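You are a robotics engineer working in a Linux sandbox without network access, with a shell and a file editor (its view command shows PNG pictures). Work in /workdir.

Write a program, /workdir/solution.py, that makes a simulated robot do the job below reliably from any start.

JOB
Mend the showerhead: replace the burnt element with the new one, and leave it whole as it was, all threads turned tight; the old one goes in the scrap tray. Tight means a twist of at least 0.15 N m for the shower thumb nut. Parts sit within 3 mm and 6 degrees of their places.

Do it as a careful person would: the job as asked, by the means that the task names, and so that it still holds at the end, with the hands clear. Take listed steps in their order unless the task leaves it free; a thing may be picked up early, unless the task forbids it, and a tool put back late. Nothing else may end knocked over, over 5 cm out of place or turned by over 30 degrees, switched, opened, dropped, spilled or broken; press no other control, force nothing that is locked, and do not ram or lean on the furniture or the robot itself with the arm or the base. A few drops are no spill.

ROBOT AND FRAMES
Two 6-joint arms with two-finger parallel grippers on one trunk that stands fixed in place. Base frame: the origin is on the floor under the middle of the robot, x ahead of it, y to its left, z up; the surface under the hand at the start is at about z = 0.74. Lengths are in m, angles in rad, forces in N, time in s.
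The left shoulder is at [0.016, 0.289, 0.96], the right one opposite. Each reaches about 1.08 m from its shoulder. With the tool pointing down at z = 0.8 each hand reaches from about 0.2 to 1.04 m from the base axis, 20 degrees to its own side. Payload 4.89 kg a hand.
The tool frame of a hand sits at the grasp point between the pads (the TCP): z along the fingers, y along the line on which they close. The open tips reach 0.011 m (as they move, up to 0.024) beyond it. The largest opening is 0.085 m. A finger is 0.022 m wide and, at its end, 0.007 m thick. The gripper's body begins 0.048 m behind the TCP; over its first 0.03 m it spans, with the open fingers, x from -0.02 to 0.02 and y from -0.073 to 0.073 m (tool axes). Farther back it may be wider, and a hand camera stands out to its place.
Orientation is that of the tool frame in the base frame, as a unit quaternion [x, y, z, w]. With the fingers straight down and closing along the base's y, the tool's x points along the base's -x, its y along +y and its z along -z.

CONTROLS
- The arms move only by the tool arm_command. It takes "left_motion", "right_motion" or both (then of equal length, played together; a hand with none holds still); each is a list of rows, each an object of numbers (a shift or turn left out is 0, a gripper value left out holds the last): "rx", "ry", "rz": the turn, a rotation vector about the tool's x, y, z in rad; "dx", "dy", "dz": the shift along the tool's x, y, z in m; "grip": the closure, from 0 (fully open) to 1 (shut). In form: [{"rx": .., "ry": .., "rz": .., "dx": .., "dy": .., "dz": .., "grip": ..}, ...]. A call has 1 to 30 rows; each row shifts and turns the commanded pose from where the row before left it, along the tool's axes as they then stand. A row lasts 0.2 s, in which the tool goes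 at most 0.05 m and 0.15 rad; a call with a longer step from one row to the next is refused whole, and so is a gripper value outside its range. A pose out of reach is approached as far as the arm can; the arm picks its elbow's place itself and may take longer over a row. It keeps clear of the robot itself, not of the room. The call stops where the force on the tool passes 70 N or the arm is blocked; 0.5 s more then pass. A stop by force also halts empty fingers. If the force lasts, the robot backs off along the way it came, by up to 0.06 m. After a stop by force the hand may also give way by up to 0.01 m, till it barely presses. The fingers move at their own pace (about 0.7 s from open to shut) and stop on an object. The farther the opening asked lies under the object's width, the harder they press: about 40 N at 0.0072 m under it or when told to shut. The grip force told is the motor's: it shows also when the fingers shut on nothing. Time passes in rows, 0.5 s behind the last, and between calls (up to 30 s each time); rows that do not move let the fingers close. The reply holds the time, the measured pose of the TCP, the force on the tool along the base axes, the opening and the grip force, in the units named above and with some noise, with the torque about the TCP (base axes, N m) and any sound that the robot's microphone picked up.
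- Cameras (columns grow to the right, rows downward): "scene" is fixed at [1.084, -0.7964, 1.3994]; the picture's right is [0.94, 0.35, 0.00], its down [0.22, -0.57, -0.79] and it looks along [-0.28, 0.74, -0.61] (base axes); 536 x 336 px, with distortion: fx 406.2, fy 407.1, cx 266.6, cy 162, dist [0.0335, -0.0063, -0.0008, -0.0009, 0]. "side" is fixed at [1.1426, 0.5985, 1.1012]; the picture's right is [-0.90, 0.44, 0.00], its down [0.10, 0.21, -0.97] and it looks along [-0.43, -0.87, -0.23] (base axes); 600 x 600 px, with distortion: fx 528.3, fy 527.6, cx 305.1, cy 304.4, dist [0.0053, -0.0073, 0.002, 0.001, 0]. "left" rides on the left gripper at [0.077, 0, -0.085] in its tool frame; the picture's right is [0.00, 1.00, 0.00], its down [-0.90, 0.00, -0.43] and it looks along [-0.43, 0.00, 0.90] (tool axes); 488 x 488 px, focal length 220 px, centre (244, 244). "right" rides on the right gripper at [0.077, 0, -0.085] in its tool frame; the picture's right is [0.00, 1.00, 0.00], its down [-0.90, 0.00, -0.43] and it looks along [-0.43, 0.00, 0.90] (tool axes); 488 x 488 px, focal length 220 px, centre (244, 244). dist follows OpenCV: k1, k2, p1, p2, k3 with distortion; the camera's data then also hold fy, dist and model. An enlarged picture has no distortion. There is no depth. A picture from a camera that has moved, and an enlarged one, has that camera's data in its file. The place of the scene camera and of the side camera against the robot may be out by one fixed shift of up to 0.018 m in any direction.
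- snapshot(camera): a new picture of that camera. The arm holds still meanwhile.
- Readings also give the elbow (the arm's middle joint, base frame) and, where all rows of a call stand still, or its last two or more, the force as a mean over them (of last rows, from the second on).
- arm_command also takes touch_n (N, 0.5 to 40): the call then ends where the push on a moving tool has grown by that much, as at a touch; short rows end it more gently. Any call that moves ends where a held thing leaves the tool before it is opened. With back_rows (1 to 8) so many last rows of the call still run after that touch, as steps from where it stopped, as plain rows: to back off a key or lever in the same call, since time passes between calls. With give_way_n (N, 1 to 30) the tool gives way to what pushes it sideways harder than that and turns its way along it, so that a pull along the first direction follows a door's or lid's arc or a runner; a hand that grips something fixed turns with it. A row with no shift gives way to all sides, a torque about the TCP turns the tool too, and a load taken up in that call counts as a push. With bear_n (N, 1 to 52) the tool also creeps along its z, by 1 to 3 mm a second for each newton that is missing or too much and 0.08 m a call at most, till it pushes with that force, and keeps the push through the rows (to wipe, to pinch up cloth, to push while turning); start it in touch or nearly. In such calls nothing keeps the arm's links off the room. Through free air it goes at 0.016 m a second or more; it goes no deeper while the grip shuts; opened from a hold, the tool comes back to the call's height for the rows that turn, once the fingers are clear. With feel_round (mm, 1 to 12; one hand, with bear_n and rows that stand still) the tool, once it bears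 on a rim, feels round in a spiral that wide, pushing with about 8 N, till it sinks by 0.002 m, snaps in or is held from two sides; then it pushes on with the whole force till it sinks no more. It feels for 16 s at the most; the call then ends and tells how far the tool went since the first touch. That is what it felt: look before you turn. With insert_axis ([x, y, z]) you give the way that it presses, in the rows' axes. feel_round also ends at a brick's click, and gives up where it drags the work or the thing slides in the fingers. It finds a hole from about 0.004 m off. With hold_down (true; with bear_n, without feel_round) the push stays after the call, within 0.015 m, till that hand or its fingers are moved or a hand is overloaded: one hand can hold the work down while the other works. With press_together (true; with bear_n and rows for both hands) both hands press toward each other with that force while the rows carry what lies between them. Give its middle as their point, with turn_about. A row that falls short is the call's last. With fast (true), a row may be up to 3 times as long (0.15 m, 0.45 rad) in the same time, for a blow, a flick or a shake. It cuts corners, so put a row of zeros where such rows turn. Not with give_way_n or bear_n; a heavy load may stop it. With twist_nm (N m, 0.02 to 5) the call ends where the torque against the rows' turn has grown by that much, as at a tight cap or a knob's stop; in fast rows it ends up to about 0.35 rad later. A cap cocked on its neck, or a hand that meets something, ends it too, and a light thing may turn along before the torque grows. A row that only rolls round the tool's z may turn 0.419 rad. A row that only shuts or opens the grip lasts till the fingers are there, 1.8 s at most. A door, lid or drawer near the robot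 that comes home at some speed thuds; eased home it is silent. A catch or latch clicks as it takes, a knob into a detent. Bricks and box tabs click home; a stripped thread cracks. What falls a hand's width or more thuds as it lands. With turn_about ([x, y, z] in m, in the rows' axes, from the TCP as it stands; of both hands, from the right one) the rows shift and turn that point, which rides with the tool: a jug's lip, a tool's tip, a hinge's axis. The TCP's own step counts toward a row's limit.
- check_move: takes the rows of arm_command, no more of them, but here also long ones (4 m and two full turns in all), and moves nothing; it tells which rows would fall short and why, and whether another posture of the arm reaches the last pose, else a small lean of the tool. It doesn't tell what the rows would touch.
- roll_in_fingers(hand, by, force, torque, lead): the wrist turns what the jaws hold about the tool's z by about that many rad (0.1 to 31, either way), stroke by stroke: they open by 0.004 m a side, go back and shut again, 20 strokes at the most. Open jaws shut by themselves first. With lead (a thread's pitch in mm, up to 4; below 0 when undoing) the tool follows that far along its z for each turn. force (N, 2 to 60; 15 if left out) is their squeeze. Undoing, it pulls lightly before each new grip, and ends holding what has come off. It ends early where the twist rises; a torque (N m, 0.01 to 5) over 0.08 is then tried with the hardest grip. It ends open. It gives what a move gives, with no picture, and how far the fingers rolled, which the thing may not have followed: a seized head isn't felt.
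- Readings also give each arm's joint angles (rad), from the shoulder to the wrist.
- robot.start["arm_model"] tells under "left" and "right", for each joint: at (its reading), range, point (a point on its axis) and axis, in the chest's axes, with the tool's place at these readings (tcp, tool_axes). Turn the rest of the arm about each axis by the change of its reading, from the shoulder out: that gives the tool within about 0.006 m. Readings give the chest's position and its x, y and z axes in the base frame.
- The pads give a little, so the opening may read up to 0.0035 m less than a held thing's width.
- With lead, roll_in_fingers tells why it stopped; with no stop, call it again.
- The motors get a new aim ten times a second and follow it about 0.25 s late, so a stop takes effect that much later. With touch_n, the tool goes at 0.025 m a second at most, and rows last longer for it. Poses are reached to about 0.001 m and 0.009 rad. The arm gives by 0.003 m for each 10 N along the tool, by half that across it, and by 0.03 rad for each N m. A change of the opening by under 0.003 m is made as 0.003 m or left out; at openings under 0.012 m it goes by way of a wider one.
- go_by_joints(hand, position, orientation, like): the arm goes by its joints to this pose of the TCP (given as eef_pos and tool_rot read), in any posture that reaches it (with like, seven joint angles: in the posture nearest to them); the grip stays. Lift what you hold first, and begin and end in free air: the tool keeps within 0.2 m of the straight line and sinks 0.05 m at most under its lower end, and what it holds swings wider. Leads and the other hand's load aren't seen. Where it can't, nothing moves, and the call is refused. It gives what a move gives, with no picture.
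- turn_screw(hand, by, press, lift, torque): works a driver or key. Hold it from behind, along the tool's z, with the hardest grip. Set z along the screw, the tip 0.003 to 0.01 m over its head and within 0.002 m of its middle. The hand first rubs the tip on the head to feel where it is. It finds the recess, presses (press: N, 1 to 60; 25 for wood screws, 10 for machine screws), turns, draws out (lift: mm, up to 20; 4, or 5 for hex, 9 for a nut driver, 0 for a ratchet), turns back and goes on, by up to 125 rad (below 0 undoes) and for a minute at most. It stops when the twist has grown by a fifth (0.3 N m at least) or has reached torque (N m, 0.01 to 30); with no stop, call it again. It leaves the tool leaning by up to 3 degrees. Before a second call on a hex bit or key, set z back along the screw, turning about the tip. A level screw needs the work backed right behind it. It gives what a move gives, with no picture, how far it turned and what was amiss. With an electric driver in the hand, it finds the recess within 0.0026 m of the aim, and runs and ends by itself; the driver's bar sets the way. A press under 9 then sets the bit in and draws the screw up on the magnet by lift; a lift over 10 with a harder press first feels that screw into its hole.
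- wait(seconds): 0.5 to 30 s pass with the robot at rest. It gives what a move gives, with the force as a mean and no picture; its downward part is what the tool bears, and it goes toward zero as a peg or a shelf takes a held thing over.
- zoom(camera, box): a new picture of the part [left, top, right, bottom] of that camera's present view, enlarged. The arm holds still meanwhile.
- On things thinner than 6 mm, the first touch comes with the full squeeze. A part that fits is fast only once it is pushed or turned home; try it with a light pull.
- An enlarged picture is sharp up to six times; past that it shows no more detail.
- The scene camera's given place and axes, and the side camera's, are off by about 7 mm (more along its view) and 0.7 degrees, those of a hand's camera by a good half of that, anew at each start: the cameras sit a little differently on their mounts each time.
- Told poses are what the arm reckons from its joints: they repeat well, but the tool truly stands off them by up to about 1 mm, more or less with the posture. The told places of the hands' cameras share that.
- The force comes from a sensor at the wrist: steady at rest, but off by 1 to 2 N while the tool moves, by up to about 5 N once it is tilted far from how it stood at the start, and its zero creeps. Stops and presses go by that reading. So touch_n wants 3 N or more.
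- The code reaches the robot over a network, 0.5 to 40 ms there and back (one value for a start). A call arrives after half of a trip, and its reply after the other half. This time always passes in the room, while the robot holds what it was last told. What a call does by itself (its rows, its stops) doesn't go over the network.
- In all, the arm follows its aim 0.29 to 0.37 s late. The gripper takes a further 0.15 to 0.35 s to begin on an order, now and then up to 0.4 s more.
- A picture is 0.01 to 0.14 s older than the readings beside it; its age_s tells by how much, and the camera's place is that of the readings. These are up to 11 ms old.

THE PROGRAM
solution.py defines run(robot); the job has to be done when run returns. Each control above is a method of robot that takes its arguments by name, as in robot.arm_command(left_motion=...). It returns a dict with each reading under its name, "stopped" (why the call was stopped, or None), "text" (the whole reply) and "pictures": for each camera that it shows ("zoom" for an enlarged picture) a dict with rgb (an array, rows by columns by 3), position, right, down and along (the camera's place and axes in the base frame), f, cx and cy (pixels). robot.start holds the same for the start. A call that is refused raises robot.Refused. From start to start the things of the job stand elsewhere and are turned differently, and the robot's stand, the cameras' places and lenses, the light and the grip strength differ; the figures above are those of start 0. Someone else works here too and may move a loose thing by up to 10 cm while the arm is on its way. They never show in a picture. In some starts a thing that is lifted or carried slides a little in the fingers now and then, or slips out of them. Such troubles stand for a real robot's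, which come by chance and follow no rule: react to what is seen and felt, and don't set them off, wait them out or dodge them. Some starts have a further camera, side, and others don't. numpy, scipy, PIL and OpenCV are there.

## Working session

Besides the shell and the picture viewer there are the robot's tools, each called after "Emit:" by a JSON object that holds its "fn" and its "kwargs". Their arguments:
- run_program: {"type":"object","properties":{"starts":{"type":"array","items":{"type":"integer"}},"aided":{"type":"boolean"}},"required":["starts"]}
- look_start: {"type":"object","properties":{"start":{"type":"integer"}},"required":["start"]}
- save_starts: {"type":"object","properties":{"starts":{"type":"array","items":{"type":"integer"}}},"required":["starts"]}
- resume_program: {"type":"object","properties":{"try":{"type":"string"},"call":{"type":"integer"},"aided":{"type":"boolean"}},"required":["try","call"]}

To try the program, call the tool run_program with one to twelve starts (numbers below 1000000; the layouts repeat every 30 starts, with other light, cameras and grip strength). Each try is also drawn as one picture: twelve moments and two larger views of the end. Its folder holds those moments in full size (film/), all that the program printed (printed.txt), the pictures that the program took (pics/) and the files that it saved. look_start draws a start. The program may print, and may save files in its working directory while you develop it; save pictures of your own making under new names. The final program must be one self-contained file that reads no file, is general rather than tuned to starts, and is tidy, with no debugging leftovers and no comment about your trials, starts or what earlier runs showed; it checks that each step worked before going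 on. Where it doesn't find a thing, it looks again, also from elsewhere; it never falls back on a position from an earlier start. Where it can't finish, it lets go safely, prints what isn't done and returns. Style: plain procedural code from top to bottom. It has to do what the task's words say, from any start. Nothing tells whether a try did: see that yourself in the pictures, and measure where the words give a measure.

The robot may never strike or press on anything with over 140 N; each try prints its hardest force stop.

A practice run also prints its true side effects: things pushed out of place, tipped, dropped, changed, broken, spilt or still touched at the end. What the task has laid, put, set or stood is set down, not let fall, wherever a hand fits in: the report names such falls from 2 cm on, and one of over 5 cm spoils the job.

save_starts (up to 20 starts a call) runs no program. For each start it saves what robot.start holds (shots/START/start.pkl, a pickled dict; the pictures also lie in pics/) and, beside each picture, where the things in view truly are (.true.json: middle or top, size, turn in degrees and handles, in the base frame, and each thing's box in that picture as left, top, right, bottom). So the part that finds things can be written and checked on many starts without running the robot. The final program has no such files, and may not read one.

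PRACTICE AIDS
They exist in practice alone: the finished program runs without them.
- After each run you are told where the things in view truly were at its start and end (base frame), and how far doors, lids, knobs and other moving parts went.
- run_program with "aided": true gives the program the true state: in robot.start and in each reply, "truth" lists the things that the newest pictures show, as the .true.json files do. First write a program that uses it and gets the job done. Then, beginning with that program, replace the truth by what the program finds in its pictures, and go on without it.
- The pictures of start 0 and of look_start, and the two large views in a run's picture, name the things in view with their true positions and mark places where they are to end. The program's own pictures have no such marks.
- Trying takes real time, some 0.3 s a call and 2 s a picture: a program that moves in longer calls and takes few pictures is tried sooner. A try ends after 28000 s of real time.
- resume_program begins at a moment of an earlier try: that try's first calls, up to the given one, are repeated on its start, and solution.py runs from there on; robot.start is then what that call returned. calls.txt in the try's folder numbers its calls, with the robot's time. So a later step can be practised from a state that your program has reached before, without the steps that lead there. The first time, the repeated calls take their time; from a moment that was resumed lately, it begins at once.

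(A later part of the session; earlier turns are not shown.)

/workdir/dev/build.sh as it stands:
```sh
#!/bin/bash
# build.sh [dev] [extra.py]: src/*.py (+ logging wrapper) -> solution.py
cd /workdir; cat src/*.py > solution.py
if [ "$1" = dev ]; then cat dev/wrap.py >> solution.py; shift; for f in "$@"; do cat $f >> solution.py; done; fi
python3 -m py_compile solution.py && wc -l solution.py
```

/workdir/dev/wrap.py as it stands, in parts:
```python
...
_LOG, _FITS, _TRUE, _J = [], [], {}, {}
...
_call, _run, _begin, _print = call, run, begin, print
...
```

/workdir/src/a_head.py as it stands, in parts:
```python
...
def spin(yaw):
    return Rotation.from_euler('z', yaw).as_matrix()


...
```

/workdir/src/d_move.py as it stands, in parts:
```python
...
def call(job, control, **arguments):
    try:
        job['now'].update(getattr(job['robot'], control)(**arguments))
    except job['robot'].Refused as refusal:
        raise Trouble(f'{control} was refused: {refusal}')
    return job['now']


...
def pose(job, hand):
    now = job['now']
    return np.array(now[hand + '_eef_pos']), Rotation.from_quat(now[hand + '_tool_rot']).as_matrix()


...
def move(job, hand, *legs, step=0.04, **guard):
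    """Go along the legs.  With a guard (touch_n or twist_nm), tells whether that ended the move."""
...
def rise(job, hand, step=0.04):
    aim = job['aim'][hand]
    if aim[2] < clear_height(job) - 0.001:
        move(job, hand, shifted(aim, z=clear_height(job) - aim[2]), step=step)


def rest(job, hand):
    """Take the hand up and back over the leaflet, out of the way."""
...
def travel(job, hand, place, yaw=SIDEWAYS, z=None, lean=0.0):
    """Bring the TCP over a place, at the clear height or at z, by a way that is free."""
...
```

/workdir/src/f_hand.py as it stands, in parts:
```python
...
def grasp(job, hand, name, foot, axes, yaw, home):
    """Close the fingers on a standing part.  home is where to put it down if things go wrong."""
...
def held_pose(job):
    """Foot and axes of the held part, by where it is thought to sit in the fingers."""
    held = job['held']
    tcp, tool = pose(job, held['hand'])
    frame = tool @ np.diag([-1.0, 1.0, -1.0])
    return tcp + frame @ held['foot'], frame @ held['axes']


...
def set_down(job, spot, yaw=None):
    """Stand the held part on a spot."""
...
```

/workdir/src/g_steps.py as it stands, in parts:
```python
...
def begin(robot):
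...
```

```bash
cd /workdir && sed -n '314,352p' runs/014_start1/log.txt | cut -c1-135; echo; sed -n '34,60p' runs/014_start1/log.txt | cut -c1-135; echo; grep -n -A30 'c358   fit nut' runs/014_start7/log.txt | cut -c1-135
```

```text
 414.4 c309 arm 7 touch_n r [ 883.8 -189.9  882.5] [-89.8  -0.1] F [-0.4 -0.1  1.1] Mz 0.01 gap 0.0296
 417.4 c310 arm 12 r [ 884.3 -189.9  881.9] [166.6  -0.2] F [-0.2 -0.4  0.9] Mz -0.12 gap 0.0296
 418.2 c311 arm 1 r [ 884.3 -189.6  881.9] [166.9   0.1] F [ 0.3  0.5 -1.2] Mz -0.12 gap 0.0296
 421.6 c312 arm 14 twist_nm r [ 884.1 -190.1  881. ] [-153.5   -0.1] F [-1.3 -0.8  0.4] Mz 0.02 gap 0.0296
 426.9 c313 arm 17 r [ 884.4 -189.8  885.4] [167.1  -0. ] F [-0.5  0.   1.6] Mz -0.01 gap 0.0293
 427.7 c314 arm 1 r [ 884.4 -189.8  885.4] [167.1  -0. ] F [-1.8 -0.2  8. ] Mz -0.02 gap 0.0293
 431.5 c315 arm 14 twist_nm r [ 884.2 -190.1  884.1] [-153.5    0.1] F [-1.9  0.1  9.7] Mz 0.03 gap 0.0293
 436.9 c316 arm 17 r [ 884.3 -189.9  883.4] [166.9   0. ] F [-0.4  0.   1.1] Mz 0.03 gap 0.03
 437.7 c317 arm 1 r [ 884.3 -189.9  883.4] [166.9   0. ] F [-1.2 -0.1  7.4] Mz 0.01 gap 0.03
 441.2 c318 arm 14 twist_nm r [ 884.3 -190.2  882.3] [-153.8   -0. ] F [-0.1 -1.1  7.4] Mz 0.02 gap 0.03
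 446.8 c319 arm 17 r [ 884.3 -189.8  882.2] [166.8  -0.2] F [ 0.  -0.1  0.6] Mz -0.01 gap 0.0296
 447.6 c320 arm 1 r [ 884.3 -189.8  882.2] [166.8  -0.1] F [-1.5 -0.7  7.7] Mz -0.01 gap 0.0296
 451.0 c321 arm 14 twist_nm r [ 884.2 -190.3  881.2] [-153.8   -0. ] F [-1.4  0.   7.3] Mz 0.01 gap 0.0296
 456.3 c322 arm 17 r [ 884.3 -190.   881.3] [167.1  -0.1] F [-0.6 -0.8  0.8] Mz 0.0 gap 0.03
 457.1 c323 arm 1 r [ 884.3 -190.   881.2] [167.1   0. ] F [-1.6 -1.2  7.9] Mz 0.0 gap 0.03
 460.6 c324 arm 14 twist_nm r [ 884.5 -190.2  880.3] [-153.9    0.2] F [-2.4 -0.9  9.4] Mz 0.01 gap 0.03
 466.2 c325 arm 17 r [ 884.5 -190.1  879.4] [166.9  -0.2] F [0.3 0.9 0.8] Mz -0.01 gap 0.03
 467.1 c326 arm 1 r [ 884.5 -190.   879.4] [166.9  -0.1] F [-1.4  0.4  7.7] Mz 0.0 gap 0.03
 469.4 c327 arm 14 twist_nm r [ 885.3 -189.9  879. ] [ 5.2 -0.2] F [-0.6  0.8  1.2] Mz -0.11 gap 0.03 stopped in row 8 (right hand): th
 470.6 c328 arm 3 r [ 885.3 -189.9  879. ] [ 5.3 -0.2] F [-1.6  0.   7.5] Mz -0.03 gap 0.03
 471.4 c329 arm 1 r [ 885.3 -189.9  879. ] [ 5.  -0.3] F [-1.4 -0.2  7.7] Mz 0.08 gap 0.03
 472.3 c330 arm 1 r [ 885.3 -189.9  879. ] [ 4.1 -0.3] F [-1.1 -0.3  7.9] Mz 0.09 gap 0.03
 473.1 c331 arm 1 r [ 885.3 -189.9  879. ] [ 3.6 -0.5] F [-0.8 -0.3  8.2] Mz 0.11 gap 0.03
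 473.9 c332 arm 1 r [ 885.3 -189.9  879. ] [ 2.7 -0.3] F [-0.8 -0.2  8.1] Mz 0.09 gap 0.03
 474.7 c333 arm 1 r [ 885.2 -189.9  879. ] [ 1.9 -0.5] F [-0.5 -0.2  7.9] Mz 0.11 gap 0.03
 475.6 c334 arm 1 r [ 885.2 -189.9  879. ] [ 1.7 -0.5] F [-0.5 -0.2  8. ] Mz 0.1 gap 0.03
 476.4 c335 arm 1 r [ 885.4 -189.9  878.9] [ 0.6 -0.1] F [-2.1 -0.3  7.6] Mz 0.13 gap 0.03
 477.2 c336 arm 1 r [ 885.4 -189.9  879. ] [ 0.2 -0.2] F [-1.6 -0.4  7.5] Mz 0.15 gap 0.03
 478.0 c337 arm 1 r [ 885.4 -189.9  878.9] [-0.6 -0.2] F [-1.5 -0.4  7.8] Mz 0.11 gap 0.03
 478.8 c338 arm 1 r [ 885.4 -190.   879. ] [-1.4 -0.3] F [-1.7 -0.3  7.6] Mz 0.14 gap 0.03
 479.7 c339 arm 1 r [ 885.3 -190.   879. ] [-1.7 -0.5] F [-0.7 -0.3  7.6] Mz 0.16 gap 0.03
 480.5 c340 arm 1 r [ 885.3 -190.   879. ] [-2.5 -0.3] F [-1.1 -0.2  7.9] Mz 0.12 gap 0.03
 481.3 c341 arm 1 r [ 885.3 -190.   879. ] [-3.3 -0.5] F [-0.6  0.1  7.9] Mz 0.11 gap 0.03
 482.1 c342 arm 1 r [ 885.4 -190.   878.9] [-4.  -0.3] F [-0.9 -0.4  7.8] Mz 0.17 gap 0.03
 482.9 c343 arm 1 r [ 885.4 -190.   879. ] [-4.8 -0.3] F [-1.1  0.   7.5] Mz 0.14 gap 0.03
 483.8 c344 arm 1 r [ 885.4 -190.   879. ] [-5.5 -0.5] F [-0.6 -0.5  8. ] Mz 0.15 gap 0.03
 484.8 c345 arm 1 r [ 885.4 -190.   879. ] [-5.8 -0.2] F [-2.  -0.4  7.8] Mz 0.18 gap 0.03
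 485.6 c346 arm 1 r [ 885.4 -190.   879. ] [-6.7 -0.2] F [-1.6 -0.1  7.4] Mz 0.17 gap 0.03
 486.4 c347 arm 1 r [ 885.4 -189.9  879. ] [-7.3 -0.4] F [-1.2 -0.4  7.5] Mz 0.15 gap 0.03

  42.1 c33 arm 1 r [ 881.4 -190.6  902.9] [-89.9  -0.1] F [0.3 0.  0.2] Mz 0.01 gap 0.048
  43.3 c34 arm 3 r [ 881.3 -190.6  902.9] [-154.    -0.1] F [0.4 0.3 0.1] Mz 0.0 gap 0.048
  44.2 c35 go_ 0 r [ 881.3 -190.6  903. ] [-153.8   -0.1] F [0.  0.  0.1] Mz 0.01 gap 0.048
  45.0 c36 arm 1 r [ 881.4 -190.6  892.1] [-153.8   -0.1] F [0.2 0.4 0.4] Mz 0.0 gap 0.048
  46.4 c37 arm 4 touch_n r [ 881.4 -190.6  876.5] [-153.8   -0.1] F [-0.2  0.4  0.8] Mz 0.01 gap 0.048
  48.4 c38 arm 1 r [ 881.3 -190.3  876.5] [-153.8   -0.1] F [-1.   2.1  0.9] Mz 0.0 gap 0.0296
  49.3 c39 arm 1 r [ 881.1 -190.   876.3] [-153.8   -0.2] F [-2.3  2.2  6.8] Mz -0.01 gap 0.0296
  52.7 c40 arm 14 r [ 882.4 -192.4  877. ] [167.    0.4] F [ 1.9 -2.3  4.7] Mz -0.03 gap 0.0296
  57.9 c41 arm 17 r [ 881.9 -191.4  878.3] [-153.9   -0.1] F [ 1.3 -2.4  0.4] Mz -0.01 gap 0.03
  58.7 c42 arm 1 r [ 881.9 -191.3  878.3] [-153.9   -0.1] F [ 0.2 -4.3  6.9] Mz 0.01 gap 0.03
  62.1 c43 arm 14 r [ 882.3 -191.9  879.3] [167.1   0.1] F [-0.7 -3.9  7.1] Mz -0.03 gap 0.03
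  67.4 c44 arm 17 r [ 882.1 -190.9  879.4] [-153.9    0. ] F [ 0.7 -2.   0.8] Mz -0.02 gap 0.0296
  68.2 c45 arm 1 r [ 882.  -190.9  879.4] [-153.9    0.1] F [ 1.7 -2.6  6.9] Mz -0.01 gap 0.0296
  71.6 c46 arm 14 r [ 882.4 -191.6  880. ] [166.7   0.2] F [ 0.2 -3.6  4.9] Mz -0.02 gap 0.0296
  76.8 c47 arm 17 r [ 881.4 -190.6  881. ] [-153.7   -0.1] F [0.  0.1 0.4] Mz -0.03 gap 0.0296
  77.7 c48 arm 1 r [ 881.4 -190.6  881. ] [-153.7   -0.1] F [-1.3 -0.1  7.2] Mz -0.02 gap 0.0296
  81.1 c49 arm 14 r [ 881.7 -191.   881.6] [166.8  -0. ] F [-1.6 -0.2  6.6] Mz -0.02 gap 0.0296
  86.3 c50 arm 17 r [ 881.8 -190.7  881.9] [-153.9   -0.1] F [-0.7  0.5  0.1] Mz -0.02 gap 0.0293
  87.1 c51 arm 1 r [ 881.8 -190.7  881.9] [-153.9   -0.1] F [-1.7  0.4  7. ] Mz -0.01 gap 0.0293
  90.5 c52 arm 14 r [ 881.8 -190.9  883. ] [166.8   0. ] F [-1.   0.2  5.3] Mz -0.03 gap 0.0293
  95.8 c53 arm 17 r [ 881.6 -190.7  883.3] [-153.8   -0.1] F [-0.4 -0.1  0.3] Mz -0.03 gap 0.0296
  96.6 c54 arm 1 r [ 881.6 -190.7  883.3] [-153.8    0. ] F [-1.6 -0.2  7.6] Mz -0.02 gap 0.0296
 100.0 c55 arm 14 r [ 881.9 -190.5  883.7] [167.1  -0. ] F [-0.9 -0.3  5.6] Mz -0.01 gap 0.0296
 101.2 c56 arm 3 r [ 881.8 -190.6  889. ] [167.3  -0.1] F [ 0.  -0.1 -0.5] Mz -0.01 gap 0.0296
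 101.2 c57   fit rose q 0.69 [ 882.7 -191.4  781.9] moved [ 1.1 -0.9  0.1] yaw -20.5 tilt 0.1 err [ 1.7 -0.4 -0.1] yaw 114 tilt 0 t 0.0
 102.1 c58 arm 1 r [ 881.6 -190.5  905.1] [167.3  -0.1] F [ 0.5  0.  -0.2] Mz -0.01 gap 0.0296
 108.8 c59 arm 30 r [ 723.5 -237.2  906.4] [-66.6   0.1] F [ 0.4  0.5 -0.1] Mz 0.0 gap 0.0296

364: 475.1 c358   fit nut q 0.62 [ 815.3 -181.1  872.4] moved [ 0.  -0.2  0.1] yaw -14.0 tilt 0.8 err [-0.7 -5.1 -4.6] yaw -29 tilt 0 t
365- 477.6 c359 arm 8 touch_n r [ 815.8 -178.   881.2] [-89.8   0. ] F [-0.7 -0.1  2. ] Mz 0.01 gap 0.0296
366- 480.7 c360 arm 12 r [ 815.9 -178.   880.4] [167.9   0. ] F [-0.7  0.6  2.9] Mz -0.26 gap 0.0296
367- 481.7 c361 arm 1 r [ 815.9 -178.   880.4] [168.1   0. ] F [-0.2  1.   0.7] Mz -0.19 gap 0.0296
368- 485.2 c362 arm 14 twist_nm r [ 814.9 -177.2  880.5] [-152.3   -0.1] F [-3.8  1.2  3.7] Mz 0.04 gap 0.0296
369- 490.5 c363 arm 17 r [ 815.6 -177.5  882.8] [168.4  -0.2] F [-0.1  1.9  0.1] Mz 0.01 gap 0.0296
370- 491.4 c364 arm 1 r [ 815.7 -177.4  882.8] [168.4  -0.2] F [-1.6  1.2  6.7] Mz -0.02 gap 0.0296
371- 496.5 c365 arm 14 twist_nm r [ 816.1 -177.   881.6] [-152.2    0.3] F [-2.8  3.2  7.3] Mz 0.0 gap 0.0288
372- 501.8 c366 arm 17 r [ 815.7 -177.5  881.7] [168.4  -0.1] F [0.6 2.8 0.4] Mz 0.02 gap 0.0296
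373- 502.7 c367 arm 1 r [ 815.7 -177.4  881.7] [168.3  -0.1] F [-1.   1.9  7.2] Mz -0.01 gap 0.0296
374- 506.6 c368 arm 14 twist_nm r [ 815.7 -176.9  880.8] [-152.1    0.3] F [-1.8  4.1  9.8] Mz 0.03 gap 0.0296
375- 512.0 c369 arm 17 r [ 816.1 -178.1  880.5] [168.3  -0.1] F [ 0.   2.1 -0.2] Mz 0.01 gap 0.03
376- 512.9 c370 arm 1 r [ 816.3 -177.8  880.4] [168.3  -0.1] F [-0.3  2.4  7.1] Mz 0.01 gap 0.03
377- 517.2 c371 arm 14 twist_nm r [ 816.4 -176.6  879.6] [-152.     0.1] F [-2.1  2.2  8.4] Mz 0.02 gap 0.03
378- 522.5 c372 arm 17 r [ 816.  -177.5  878.8] [168.6  -0.1] F [1.1 1.8 0.4] Mz 0.01 gap 0.03
379- 523.4 c373 arm 1 r [ 816.1 -177.4  878.8] [168.6  -0.1] F [-0.8  0.8  7.4] Mz 0.01 gap 0.03
380- 527.3 c374 arm 14 twist_nm r [ 816.  -177.   878.2] [-152.2    0.4] F [-0.4  3.2  9.8] Mz 0.02 gap 0.03
381- 532.6 c375 arm 17 r [ 816.1 -177.7  877.2] [168.6  -0.1] F [0.9 1.6 0. ] Mz 0.02 gap 0.0296
382- 533.5 c376 arm 1 r [ 816.2 -177.5  877.1] [168.6  -0.1] F [-0.6  1.2  7.1] Mz 0.03 gap 0.0296
383- 536.1 c377 arm 14 twist_nm r [ 814.5 -177.1  876.4] [-26.3   0. ] F [0.5 0.7 0.1] Mz -0.04 gap 0.0288 stopped in row 11 (right han
384- 537.4 c378 arm 3 r [ 814.7 -177.2  876.3] [-24.5   0. ] F [-1.1 -0.8  7.8] Mz -0.06 gap 0.0288
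385- 538.2 c379 arm 1 r [ 814.7 -177.1  876.3] [-24.5   0. ] F [-0.5 -0.6  7.9] Mz 0.21 gap 0.0288
386- 539.1 c380 arm 1 r [ 814.7 -177.1  876.3] [-25.   -0.1] F [-0.8 -0.8  7.9] Mz 0.33 gap 0.0288
387- 540.0 c381 arm 1 r [ 814.7 -177.1  876.3] [-25.2  -0.1] F [0.6 0.2 0.8] Mz 0.14 gap 0.0288
388- 541.3 c382 arm 1 r [ 814.6 -177.1  876.3] [-25.8  -0.1] F [0.6 0.1 0.1] Mz 0.01 gap 0.048
389- 542.2 c383 arm 1 r [ 814.6 -177.   902.2] [-25.8  -0.1] F [0.8 0.6 0.2] Mz 0.0 gap 0.048
390- 544.5 c384 arm 8 r [ 814.  -179.2  902.2] [-88.2  -0.1] F [ 0.4  0.4 -0.1] Mz -0.01 gap 0.048
391- 545.4 c385 go_ 0 r [ 815.9 -180.3  902.3] [-89.8  -0.1] F [ 0.   0.  -0.3] Mz 0.01 gap 0.048
392- 545.4 c386   fit rose q 0.85 [ 815.5 -179.6  781. ] moved [-0.1  1.   0. ] yaw -12.0 tilt 0.0 err [ 0.5 -1.6 -1. ] yaw -57 tilt 0 
393- 545.4 c387   fit nut q 0.55 [ 816.2 -178.7  850. ] moved [ 0.7  1.  -0. ] yaw 0.9 tilt 0.0 err [ 0.2 -1.7 -1. ] yaw -132 tilt 0 t 
394- 545.4 ## done: fit the nut
```

```bash
cd /workdir && sed -n '353,360p' runs/014_start1/log.txt | cut -c1-135; grep -n 'c327' runs/014_start1/log.txt; grep -n 'c377' runs/014_start7/log.txt; grep -E 'fit rose' runs/014_start7/log.txt | tail -7 | cut -c1-150;  grep -E 'fit rose' runs/014_start1/log.txt | tail -12 | cut -c1-150; ls runs/014_start1/film; sed -n '325,330p' runs/014_start1/calls.txt | cut -c1-300
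```

```text
 487.3 c348 arm 1 r [ 885.4 -189.9  879. ] [-8.  -0.4] F [-1.   0.5  7.3] Mz 0.16 gap 0.03
 488.1 c349 arm 1 r [ 885.5 -190.   879. ] [-8.7 -0.1] F [-1.1 -0.3  6.4] Mz 0.18 gap 0.03
 488.9 c350 arm 1 r [ 885.5 -190.   879. ] [-9.4 -0.1] F [-2.  -0.2  7.1] Mz 0.19 gap 0.03
 489.7 c351 arm 1 r [ 885.5 -189.9  879. ] [-10.1  -0.1] F [-1.8 -0.6  7. ] Mz 0.17 gap 0.03
 490.5 c352 arm 1 r [ 885.5 -189.9  879. ] [-10.7  -0.4] F [-1.5 -0.1  7.3] Mz 0.18 gap 0.03
 491.5 c353 arm 1 r [ 885.4 -190.   878.9] [-11.5  -0.4] F [-1.6 -0.2  8.2] Mz 0.18 gap 0.03
 491.5 ## trouble: the nut does not get tight
 492.4 c354 arm 1 r [ 885.5 -190.5  902.5] [-11.9  -0.1] F [-0.8  0.2 -5.1] Mz -0.03 gap 0.03
332: 469.4 c327 arm 14 twist_nm r [ 885.3 -189.9  879. ] [ 5.2 -0.2] F [-0.6  0.8  1.2] Mz -0.11 gap 0.03 stopped in row 8 (right hand): the torque grew by the amount asked; the commanded pose is now the measured one
383: 536.1 c377 arm 14 twist_nm r [ 814.5 -177.1  876.4] [-26.3   0. ] F [0.5 0.7 0.1] Mz -0.04 gap 0.0288 stopped in row 11 (right hand): the torque grew by the amount asked; the commanded pose is now the measured one
 400.7 c289   fit rose q 0.95 [ 815.6 -180.9  781. ] moved [ 0. -0. -0.] yaw 22.2 tilt 0.0 err [ 0.6 -1.9 -1. ] yaw 112 tilt 0 t 0.0
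 416.0 c302   fit rose q 1.00 [ 815.6 -180.6  781. ] moved [0.  0.2 0. ] yaw 22.2 tilt 0.0 err [ 0.6 -1.6 -1. ] yaw 112 tilt 0 t 0.1
 424.9 c310   fit rose q 0.93 [ 815.5 -181.   781.1] moved [-0.1 -0.4  0. ] yaw 22.2 tilt 0.0 err [-0.5 -2.  -0.9] yaw 112 tilt 0 t 0.1
 440.3 c324   fit rose q 1.00 [ 815.6 -180.6  781. ] moved [0.2 0.4 0. ] yaw 22.2 tilt 0.0 err [-0.4 -1.6 -1. ] yaw 112 tilt 0 t 0.1
 449.1 c334   fit rose q 1.00 [ 815.3 -180.8  781.1] moved [-0.3 -0.2  0. ] yaw 22.2 tilt 0.0 err [-0.7 -1.8 -0.9] yaw 112 tilt 0 t 0.1
 472.8 c355   fit rose q 1.00 [ 815.5 -180.6  781. ] moved [ 0.2  0.2 -0. ] yaw 22.2 tilt 0.0 err [-0.5 -1.6 -1. ] yaw 112 tilt 0 t 0.1
 545.4 c386   fit rose q 0.85 [ 815.5 -179.6  781. ] moved [-0.1  1.   0. ] yaw -12.0 tilt 0.0 err [ 0.5 -1.6 -1. ] yaw -57 tilt 0 t 0.1
 388.3 c283   fit rose q 1.00 [ 885.5 -193.5  781.8] moved [ 0.1  0.1 -0. ] yaw -22.4 tilt 0.0 err [ 1.5 -0.5 -0.2] yaw 113 tilt 0 t 0.1
 396.7 c291   fit rose q 0.94 [ 885.5 -193.7  781.9] moved [ 0.  -0.2  0. ] yaw -22.4 tilt 0.0 err [ 1.5 -0.7 -0.1] yaw 113 tilt 0 t 0.1
 410.0 c305   fit rose q 1.00 [ 885.5 -193.6  781.8] moved [-0.   0.1  0. ] yaw -22.4 tilt 0.0 err [ 1.5 -0.6 -0.2] yaw 113 tilt 0 t 0.1
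 503.7 c364   fit rose q 0.03 [ 881.8 -190.4  781.8] moved [-3.6  3.2  0. ] yaw -14.5 tilt 0.0 err [ -3.2   3.6 -47.2] yaw 75 tilt 0 t 0.1
 511.9 c371   fit rose q 0.03 [ 786.4 -269.9  781.8] moved [-21.7 -12.1  -0. ] yaw -21.4 tilt 0.0 err [-21.6 -11.9 -47.2] yaw 74 tilt 0 t 0.5
 520.7 c378   fit rose q 0.03 [ 781.  -297.9  781.8] moved [17.7 -7.1 -0. ] yaw 20.7 tilt 0.0 err [ 18.   -6.9 -47.2] yaw 74 tilt 1 t 0.4
 537.2 c390   fit rose q 0.04 [ 882.5 -189.4  781.8] moved [-2.9  4.2 -0. ] yaw 1.0 tilt 0.0 err [ -2.5   4.6 -46.2] yaw 73 tilt 0 t 0.1
 545.5 c397   fit rose q 0.03 [ 813.1 -251.2  781.8] moved [4.9 4.6 0. ] yaw -10.4 tilt 0.0 err [  5.1   4.8 -46.2] yaw 73 tilt 0 t 0.5
 554.0 c404   fit rose q 0.05 [ 741.6 -300.   781.8] moved [-20.2 -11.3  -0. ] yaw -9.7 tilt 0.0 err [-19.4 -10.  -46.2] yaw 72 tilt 1 t 0.5
 570.7 c416   fit rose q 0.04 [ 891.2 -197.8  781.8] moved [ 5.7 -4.2 -0. ] yaw -14.3 tilt 0.0 err [  6.2  -2.8 -47.2] yaw 68 tilt 0 t 0.1
 578.9 c423   fit rose q 0.04 [ 806.3 -245.8  781.8] moved [ 0.2  3.9 -0. ] yaw 19.0 tilt 0.0 err [  1.3   5.2 -46.2] yaw 67 tilt 1 t 0.5
 587.5 c430   fit rose q 0.04 [ 761.8 -275.9  781.8] moved [ 0.7  3.  -0. ] yaw 20.3 tilt 0.0 err [  0.8   4.1 -46.2] yaw 67 tilt 1 t 0.5
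00_0s.png
01_24s.png
02_48s.png
03_96s.png
04_122s.png
05_153s.png
06_191s.png
07_243s.png
08_306s.png
09_404s.png
10_503s.png
11_604s.png
325 466.2 s arm_command
326 467.1 s arm_command
327 469.4 s arm_command
328 470.6 s arm_command
329 471.4 s arm_command
330 472.3 s arm_command
```

```bash
cd /workdir
cat > dev/x_slip.py <<'EOF'

def _run(robot):
    job = begin(robot); name = 'new element'
    def truth():
        call(job, 'snapshot', camera='right'); return _TRUE.get(name)
    t = [x for x in robot.start['truth'] if x['name'] == name][0]
    for k in range(9):
        if t is None or t['tilt'] > 20: _print('ends', t and (t['centre'], t['tilt'])); break
        foot = np.r_[t['centre'][:2], .748]; axes = spin(np.radians(t['yaw']))
        if k == 0: home = foot
        try:
            yaw = min([np.radians(t['yaw']) + j * np.pi / 2 for j in range(-4, 5)], key=lambda y: abs(y + .8))
            grasp(job, 'right', name, foot, axes, yaw, foot)
            rise(job, 'right'); t = truth(); f, a = held_pose(job)
            d1 = (np.r_[t['centre'][:2], t['foot_top_z'][0]] - f) * 1e3, t['tilt']
            travel(job, 'right', foot + [0.0, -0.12, 0], yaw); travel(job, 'right', home, yaw); t = truth(); f, a = held_pose(job)
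            d2 = (np.r_[t['centre'][:2], t['foot_top_z'][0]] - f) * 1e3, t['tilt']
            if max(np.abs(d1[0]).max(), np.abs(d2[0]).max()) > 1.6 or d2[1] > 1: _print(k, 'slid', *d1, *d2)
            set_down(job, home)
        except Trouble as e:
            _print(k, '%.1f' % job['now']['time_s'], str(e)[:40], job['now']['stopped'] and job['now']['stopped'][:16], pose(job, 'right')[0] * 1e3, 'thud' in job['now']['text'])
            job['held'] = None; move(job, 'right', 0.05); rise(job, 'right'); travel(job, 'right', foot, z=.95)
            t = truth(); _print('   lies', t and ((np.array(t['centre']) - foot) * 1e3, t['tilt']))
        t = truth()
    move(job, 'right', 0.05); rest(job, 'right')
EOF
dev/build.sh dev dev/x_slip.py
```

```text
1100 solution.py
```

Emit:
{"fn": "run_program", "kwargs": {"starts": [8,10,11,31,33,34,35,37,38,39,40,41], "aided": true}}

```text
start 8: the program ran to its end; ended at 184 s after 167 calls; force stops 0; side effects: none; picture: runs/015_start8/film.png
truly, at the start (base frame, m): showerhead body middle [0.852, -0.162, 0.802], turned 66.0 degrees; new element middle [0.719, -0.24, 0.764], turned 81.0 degrees; spray rose middle [0.837, -0.196, 0.814], turned 66.0 degrees; red sealing washer middle [0.837, -0.196, 0.848], turned 66.0 degrees; shower thumb nut middle [0.837, -0.196, 0.859], turned 66.0 degrees; shower scrap top [0.696, 0.038, 0.752], turned 90.0 degrees; showerhead leaflet middle [0.503, -0.25, 0.873], turned 90.0 degrees; scrap tray middle [0.696, 0.038, 0.759], turned 90.0 degrees; repair board middle [0.781, -0.252, 0.744], turned 90.0 degrees
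truly, at the end (base frame, m): showerhead body middle [0.852, -0.162, 0.802], turned 66.0 degrees; new element middle [0.719, -0.24, 0.764], turned 87.0 degrees; spray rose middle [0.837, -0.196, 0.814], turned 66.0 degrees; red sealing washer middle [0.837, -0.196, 0.848], turned 66.0 degrees; shower thumb nut middle [0.837, -0.196, 0.859], turned 66.0 degrees; shower scrap top [0.696, 0.038, 0.752], turned 90.0 degrees; showerhead leaflet middle [0.503, -0.25, 0.873], turned 90.0 degrees
end at 184.2 calls 167

start 10: the program ran to its end; ended at 178 s after 161 calls; force stops 0; side effects: none; picture: runs/015_start10/film.png
truly, at the start (base frame, m): showerhead body middle [0.855, -0.443, 0.802], turned 84.0 degrees; new element middle [0.73, -0.453, 0.764], turned 116.0 degrees; spray rose middle [0.851, -0.48, 0.814], turned 84.0 degrees; red sealing washer middle [0.851, -0.48, 0.848], turned 84.0 degrees; shower thumb nut middle [0.851, -0.48, 0.859], turned 84.0 degrees; shower scrap top [0.735, 0.04, 0.752], turned 90.0 degrees; showerhead leaflet middle [0.553, -0.25, 0.873], turned 90.0 degrees; scrap tray middle [0.735, 0.04, 0.759], turned 90.0 degrees; repair board middle [0.82, -0.25, 0.744], turned 90.0 degrees
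truly, at the end (base frame, m): showerhead body middle [0.855, -0.443, 0.802], turned 84.0 degrees; new element middle [0.73, -0.452, 0.764], turned 82.0 degrees; spray rose middle [0.851, -0.48, 0.814], turned 84.0 degrees; red sealing washer middle [0.851, -0.48, 0.848], turned 84.0 degrees; shower thumb nut middle [0.851, -0.48, 0.859], turned 84.0 degrees; shower scrap top [0.735, 0.04, 0.752], turned 90.0 degrees; showerhead leaflet middle [0.553, -0.25, 0.873], turned 90.0 degrees
0 14.0 the new element is not between the finge None [ 730.2 -453.   788.1] False
   lies (array([45., 68., 16.]), 0)
end at 178.3 calls 161

start 11: the program ran to its end; ended at 176 s after 162 calls; force stops 0; side effects: none; picture: runs/015_start11/film.png
truly, at the start (base frame, m): showerhead body middle [0.832, -0.112, 0.802], turned 95.0 degrees; new element middle [0.786, -0.303, 0.764], turned -17.0 degrees; spray rose middle [0.835, -0.149, 0.814], turned 95.0 degrees; red sealing washer middle [0.835, -0.149, 0.848], turned 95.0 degrees; shower thumb nut middle [0.835, -0.149, 0.859], turned 95.0 degrees; shower scrap top [0.688, 0.125, 0.752], turned 91.0 degrees; showerhead leaflet middle [0.503, -0.15, 0.873], turned 90.0 degrees; scrap tray middle [0.688, 0.125, 0.759], turned 91.0 degrees; repair board middle [0.78, -0.163, 0.744], turned 91.0 degrees
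truly, at the end (base frame, m): showerhead body middle [0.832, -0.112, 0.802], turned 95.0 degrees; new element middle [0.786, -0.302, 0.764], turned -44.0 degrees; spray rose middle [0.835, -0.149, 0.814], turned 95.0 degrees; red sealing washer middle [0.835, -0.149, 0.848], turned 95.0 degrees; shower thumb nut middle [0.835, -0.149, 0.859], turned 95.0 degrees; shower scrap top [0.688, 0.125, 0.752], turned 91.0 degrees; showerhead leaflet middle [0.503, -0.15, 0.873], turned 90.0 degrees
0 11.6 the new element is not between the finge None [ 785.8 -303.   787.8] False
   lies (array([-29.,  64.,  16.]), 0)
end at 176.5 calls 162

start 31: the program ran to its end; ended at 166 s after 166 calls; force stops 0; side effects: none; picture: runs/015_start31/film.png
truly, at the start (base frame, m): showerhead body middle [0.867, -0.155, 0.802], turned 110.0 degrees; new element middle [0.648, -0.348, 0.764], turned -20.0 degrees; spray rose middle [0.88, -0.19, 0.814], turned 110.0 degrees; red sealing washer middle [0.88, -0.19, 0.848], turned 110.0 degrees; shower thumb nut middle [0.88, -0.19, 0.859], turned 110.0 degrees; shower scrap top [0.695, 0.154, 0.752], turned 89.0 degrees; showerhead leaflet middle [0.503, -0.15, 0.873], turned 90.0 degrees; scrap tray middle [0.695, 0.154, 0.759], turned 89.0 degrees
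truly, at the end (base frame, m): showerhead body middle [0.867, -0.155, 0.802], turned 110.0 degrees; new element middle [0.648, -0.348, 0.764], turned -10.0 degrees; spray rose middle [0.88, -0.19, 0.814], turned 110.0 degrees; red sealing washer middle [0.88, -0.19, 0.848], turned 110.0 degrees; shower thumb nut middle [0.88, -0.19, 0.859], turned 110.0 degrees; shower scrap top [0.695, 0.154, 0.752], turned 89.0 degrees; showerhead leaflet middle [0.503, -0.15, 0.873], turned 90.0 degrees
end at 166.4 calls 166

start 33: the program ran to its end; ended at 188 s after 167 calls; force stops 0; side effects: none; picture: runs/015_start33/film.png
truly, at the start (base frame, m): showerhead body middle [0.863, -0.16, 0.802], turned 95.0 degrees; new element middle [0.754, -0.134, 0.764], turned -29.0 degrees; spray rose middle [0.866, -0.197, 0.814], turned 95.0 degrees; shower thumb nut middle [0.866, -0.197, 0.859], turned 95.0 degrees; shower scrap top [0.693, 0.204, 0.752], turned 90.0 degrees; scrap tray middle [0.693, 0.204, 0.759], turned 90.0 degrees; showerhead leaflet middle [0.501, -0.085, 0.873], turned 89.0 degrees
truly, at the end (base frame, m): showerhead body middle [0.863, -0.16, 0.802], turned 95.0 degrees; new element middle [0.754, -0.134, 0.764], turned -17.0 degrees; spray rose middle [0.866, -0.197, 0.814], turned 95.0 degrees; shower thumb nut middle [0.866, -0.197, 0.859], turned 95.0 degrees; shower scrap top [0.693, 0.204, 0.752], turned 90.0 degrees
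end at 187.9 calls 167

start 34: the program ran to its end; ended at 179 s after 166 calls; force stops 0; side effects: none; picture: runs/015_start34/film.png
truly, at the start (base frame, m): showerhead body middle [0.73, -0.119, 0.802], turned 127.0 degrees; new element middle [0.737, -0.31, 0.764], turned -59.0 degrees; spray rose middle [0.753, -0.149, 0.814], turned 127.0 degrees; red sealing washer middle [0.753, -0.149, 0.848], turned 127.0 degrees; shower thumb nut middle [0.753, -0.149, 0.859], turned 127.0 degrees; shower scrap top [0.701, 0.144, 0.752], turned 89.0 degrees; scrap tray middle [0.701, 0.144, 0.759], turned 89.0 degrees; showerhead leaflet middle [0.503, -0.15, 0.873], turned 90.0 degrees
truly, at the end (base frame, m): showerhead body middle [0.73, -0.119, 0.802], turned 127.0 degrees; new element middle [0.737, -0.31, 0.764], turned -59.0 degrees; spray rose middle [0.753, -0.149, 0.814], turned 127.0 degrees; red sealing washer middle [0.753, -0.149, 0.848], turned 127.0 degrees; shower thumb nut middle [0.753, -0.149, 0.859], turned 127.0 degrees; shower scrap top [0.701, 0.144, 0.752], turned 89.0 degrees; showerhead leaflet middle [0.503, -0.15, 0.873], turned 90.0 degrees
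end at 179.3 calls 166

start 35: the program ran to its end; ended at 176 s after 161 calls; force stops 0; side effects: none; picture: runs/015_start35/film.png
truly, at the start (base frame, m): showerhead body middle [0.768, -0.227, 0.802], turned 117.0 degrees; new element middle [0.713, -0.388, 0.764], turned -58.0 degrees; spray rose middle [0.785, -0.26, 0.814], turned 117.0 degrees; red sealing washer middle [0.785, -0.26, 0.848], turned 117.0 degrees; shower thumb nut middle [0.785, -0.26, 0.859], turned 117.0 degrees; shower scrap top [0.737, 0.055, 0.752], turned 91.0 degrees; scrap tray middle [0.737, 0.055, 0.759], turned 91.0 degrees; showerhead leaflet middle [0.547, -0.217, 0.873], turned 91.0 degrees; repair board middle [0.824, -0.235, 0.744], turned 91.0 degrees
truly, at the end (base frame, m): showerhead body middle [0.768, -0.227, 0.802], turned 117.0 degrees; new element middle [0.713, -0.389, 0.764], turned -59.0 degrees; spray rose middle [0.785, -0.26, 0.814], turned 117.0 degrees; red sealing washer middle [0.785, -0.26, 0.848], turned 117.0 degrees; shower thumb nut middle [0.785, -0.26, 0.859], turned 117.0 degrees; shower scrap top [0.737, 0.055, 0.752], turned 91.0 degrees; showerhead leaflet middle [0.547, -0.217, 0.873], turned 91.0 degrees
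0 12.4 the new element is not between the finge None [ 712.8 -388.1  788.4] False
   lies (array([ 13., -88.,  16.]), 0)
end at 176.2 calls 161

start 37: the program ran to its end; ended at 169 s after 160 calls; force stops 0; side effects: none; picture: runs/015_start37/film.png
truly, at the start (base frame, m): showerhead body middle [0.803, -0.143, 0.802], turned 107.0 degrees; new element middle [0.864, -0.402, 0.764], turned -154.0 degrees; spray rose middle [0.814, -0.178, 0.814], turned 107.0 degrees; red sealing washer middle [0.814, -0.178, 0.848], turned 107.0 degrees; shower thumb nut middle [0.814, -0.178, 0.859], turned 107.0 degrees; shower scrap top [0.739, 0.099, 0.752], turned 91.0 degrees; showerhead leaflet middle [0.553, -0.2, 0.873], turned 90.0 degrees; scrap tray middle [0.739, 0.099, 0.759], turned 91.0 degrees; repair board middle [0.828, -0.19, 0.744], turned 91.0 degrees
truly, at the end (base frame, m): showerhead body middle [0.803, -0.143, 0.802], turned 107.0 degrees; new element middle [0.864, -0.402, 0.764], turned -180.0 degrees; spray rose middle [0.814, -0.178, 0.814], turned 107.0 degrees; red sealing washer middle [0.814, -0.178, 0.848], turned 107.0 degrees; shower thumb nut middle [0.814, -0.178, 0.859], turned 107.0 degrees; shower scrap top [0.739, 0.099, 0.752], turned 91.0 degrees; showerhead leaflet middle [0.553, -0.2, 0.873], turned 90.0 degrees
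0 11.7 the new element is not between the finge None [ 864.2 -402.2  787.8] False
   lies (array([ 73., -30.,  16.]), 0)
end at 169.1 calls 160

start 38: the program ran to its end; ended at 185 s after 166 calls; force stops 0; side effects: none; picture: runs/015_start38/film.png
truly, at the start (base frame, m): showerhead body middle [0.852, -0.162, 0.802], turned 66.0 degrees; new element middle [0.719, -0.24, 0.764], turned 81.0 degrees; spray rose middle [0.837, -0.196, 0.814], turned 66.0 degrees; red sealing washer middle [0.837, -0.196, 0.848], turned 66.0 degrees; shower thumb nut middle [0.837, -0.196, 0.859], turned 66.0 degrees; shower scrap top [0.696, 0.038, 0.752], turned 90.0 degrees; showerhead leaflet middle [0.503, -0.25, 0.873], turned 90.0 degrees; scrap tray middle [0.696, 0.038, 0.759], turned 90.0 degrees; repair board middle [0.781, -0.252, 0.744], turned 90.0 degrees; red t-shirt middle [0.824, 0.308, 0.772], its own corners (two of the hem, then the upper outer ends) [[0.842, 0.316, 0.761], [0.821, 0.322, 0.741], [0.805, 0.247, 0.741], [0.8, 0.412, 0.747]], the middle of its top edge [0.761, 0.311, 0.741], 19% lying open
truly, at the end (base frame, m): showerhead body middle [0.852, -0.162, 0.802], turned 66.0 degrees; new element middle [0.719, -0.24, 0.764], turned 81.0 degrees; spray rose middle [0.837, -0.196, 0.814], turned 66.0 degrees; red sealing washer middle [0.837, -0.196, 0.848], turned 66.0 degrees; shower thumb nut middle [0.837, -0.196, 0.859], turned 66.0 degrees; shower scrap top [0.696, 0.038, 0.752], turned 90.0 degrees; showerhead leaflet middle [0.503, -0.25, 0.873], turned 90.0 degrees
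end at 184.9 calls 166

start 39: the program ran to its end; ended at 183 s after 167 calls; force stops 0; side effects: none; picture: runs/015_start39/film.png
truly, at the start (base frame, m): showerhead body middle [0.746, -0.085, 0.802], turned 121.0 degrees; new element middle [0.705, -0.31, 0.764], turned -128.0 degrees; spray rose middle [0.765, -0.117, 0.814], turned 121.0 degrees; red sealing washer middle [0.765, -0.117, 0.848], turned 121.0 degrees; shower thumb nut middle [0.765, -0.117, 0.859], turned 121.0 degrees; shower scrap top [0.694, 0.157, 0.752], turned 91.0 degrees; scrap tray middle [0.694, 0.157, 0.759], turned 91.0 degrees; showerhead leaflet middle [0.5, -0.175, 0.873], turned 89.0 degrees; repair board middle [0.786, -0.131, 0.744], turned 91.0 degrees
truly, at the end (base frame, m): showerhead body middle [0.746, -0.085, 0.802], turned 121.0 degrees; new element middle [0.705, -0.31, 0.764], turned -134.0 degrees; spray rose middle [0.765, -0.117, 0.814], turned 121.0 degrees; red sealing washer middle [0.765, -0.117, 0.848], turned 121.0 degrees; shower thumb nut middle [0.765, -0.117, 0.859], turned 121.0 degrees; shower scrap top [0.694, 0.157, 0.752], turned 91.0 degrees; showerhead leaflet middle [0.5, -0.175, 0.873], turned 89.0 degrees
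end at 182.6 calls 167

start 40: the program ran to its end; ended at 192 s after 167 calls; force stops 0; side effects: none; picture: runs/015_start40/film.png
truly, at the start (base frame, m): showerhead body middle [0.855, -0.443, 0.802], turned 84.0 degrees; new element middle [0.73, -0.453, 0.764], turned 116.0 degrees; spray rose middle [0.851, -0.48, 0.814], turned 84.0 degrees; red sealing washer middle [0.851, -0.48, 0.848], turned 84.0 degrees; shower thumb nut middle [0.851, -0.48, 0.859], turned 84.0 degrees; shower scrap top [0.735, 0.04, 0.752], turned 90.0 degrees; showerhead leaflet middle [0.553, -0.25, 0.873], turned 90.0 degrees
truly, at the end (base frame, m): showerhead body middle [0.855, -0.443, 0.802], turned 84.0 degrees; new element middle [0.731, -0.453, 0.764], turned 117.0 degrees; spray rose middle [0.851, -0.48, 0.814], turned 84.0 degrees; red sealing washer middle [0.851, -0.48, 0.848], turned 84.0 degrees; shower thumb nut middle [0.851, -0.48, 0.859], turned 84.0 degrees; shower scrap top [0.735, 0.04, 0.752], turned 90.0 degrees; showerhead leaflet middle [0.553, -0.25, 0.873], turned 90.0 degrees
end at 192.1 calls 167

start 41: the program ran to its end; ended at 182 s after 167 calls; force stops 0; side effects: none; picture: runs/015_start41/film.png
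truly, at the start (base frame, m): showerhead body middle [0.832, -0.113, 0.802], turned 95.0 degrees; new element middle [0.786, -0.303, 0.764], turned -17.0 degrees; spray rose middle [0.835, -0.149, 0.814], turned 95.0 degrees; red sealing washer middle [0.835, -0.149, 0.848], turned 95.0 degrees; shower thumb nut middle [0.835, -0.149, 0.859], turned 95.0 degrees; shower scrap top [0.688, 0.125, 0.752], turned 91.0 degrees; scrap tray middle [0.688, 0.125, 0.759], turned 91.0 degrees; showerhead leaflet middle [0.503, -0.15, 0.873], turned 90.0 degrees; repair board middle [0.78, -0.163, 0.744], turned 91.0 degrees
truly, at the end (base frame, m): showerhead body middle [0.832, -0.113, 0.802], turned 95.0 degrees; new element middle [0.787, -0.303, 0.764], turned -17.0 degrees; spray rose middle [0.835, -0.149, 0.814], turned 95.0 degrees; red sealing washer middle [0.835, -0.149, 0.848], turned 95.0 degrees; shower thumb nut middle [0.835, -0.149, 0.859], turned 95.0 degrees; shower scrap top [0.688, 0.125, 0.752], turned 91.0 degrees; showerhead leaflet middle [0.503, -0.15, 0.873], turned 90.0 degrees
7 slid [ 0.4 -0.4 -5.7] 1 [ 0.6  0.5 -5.7] 1
end at 182.4 calls 167
```

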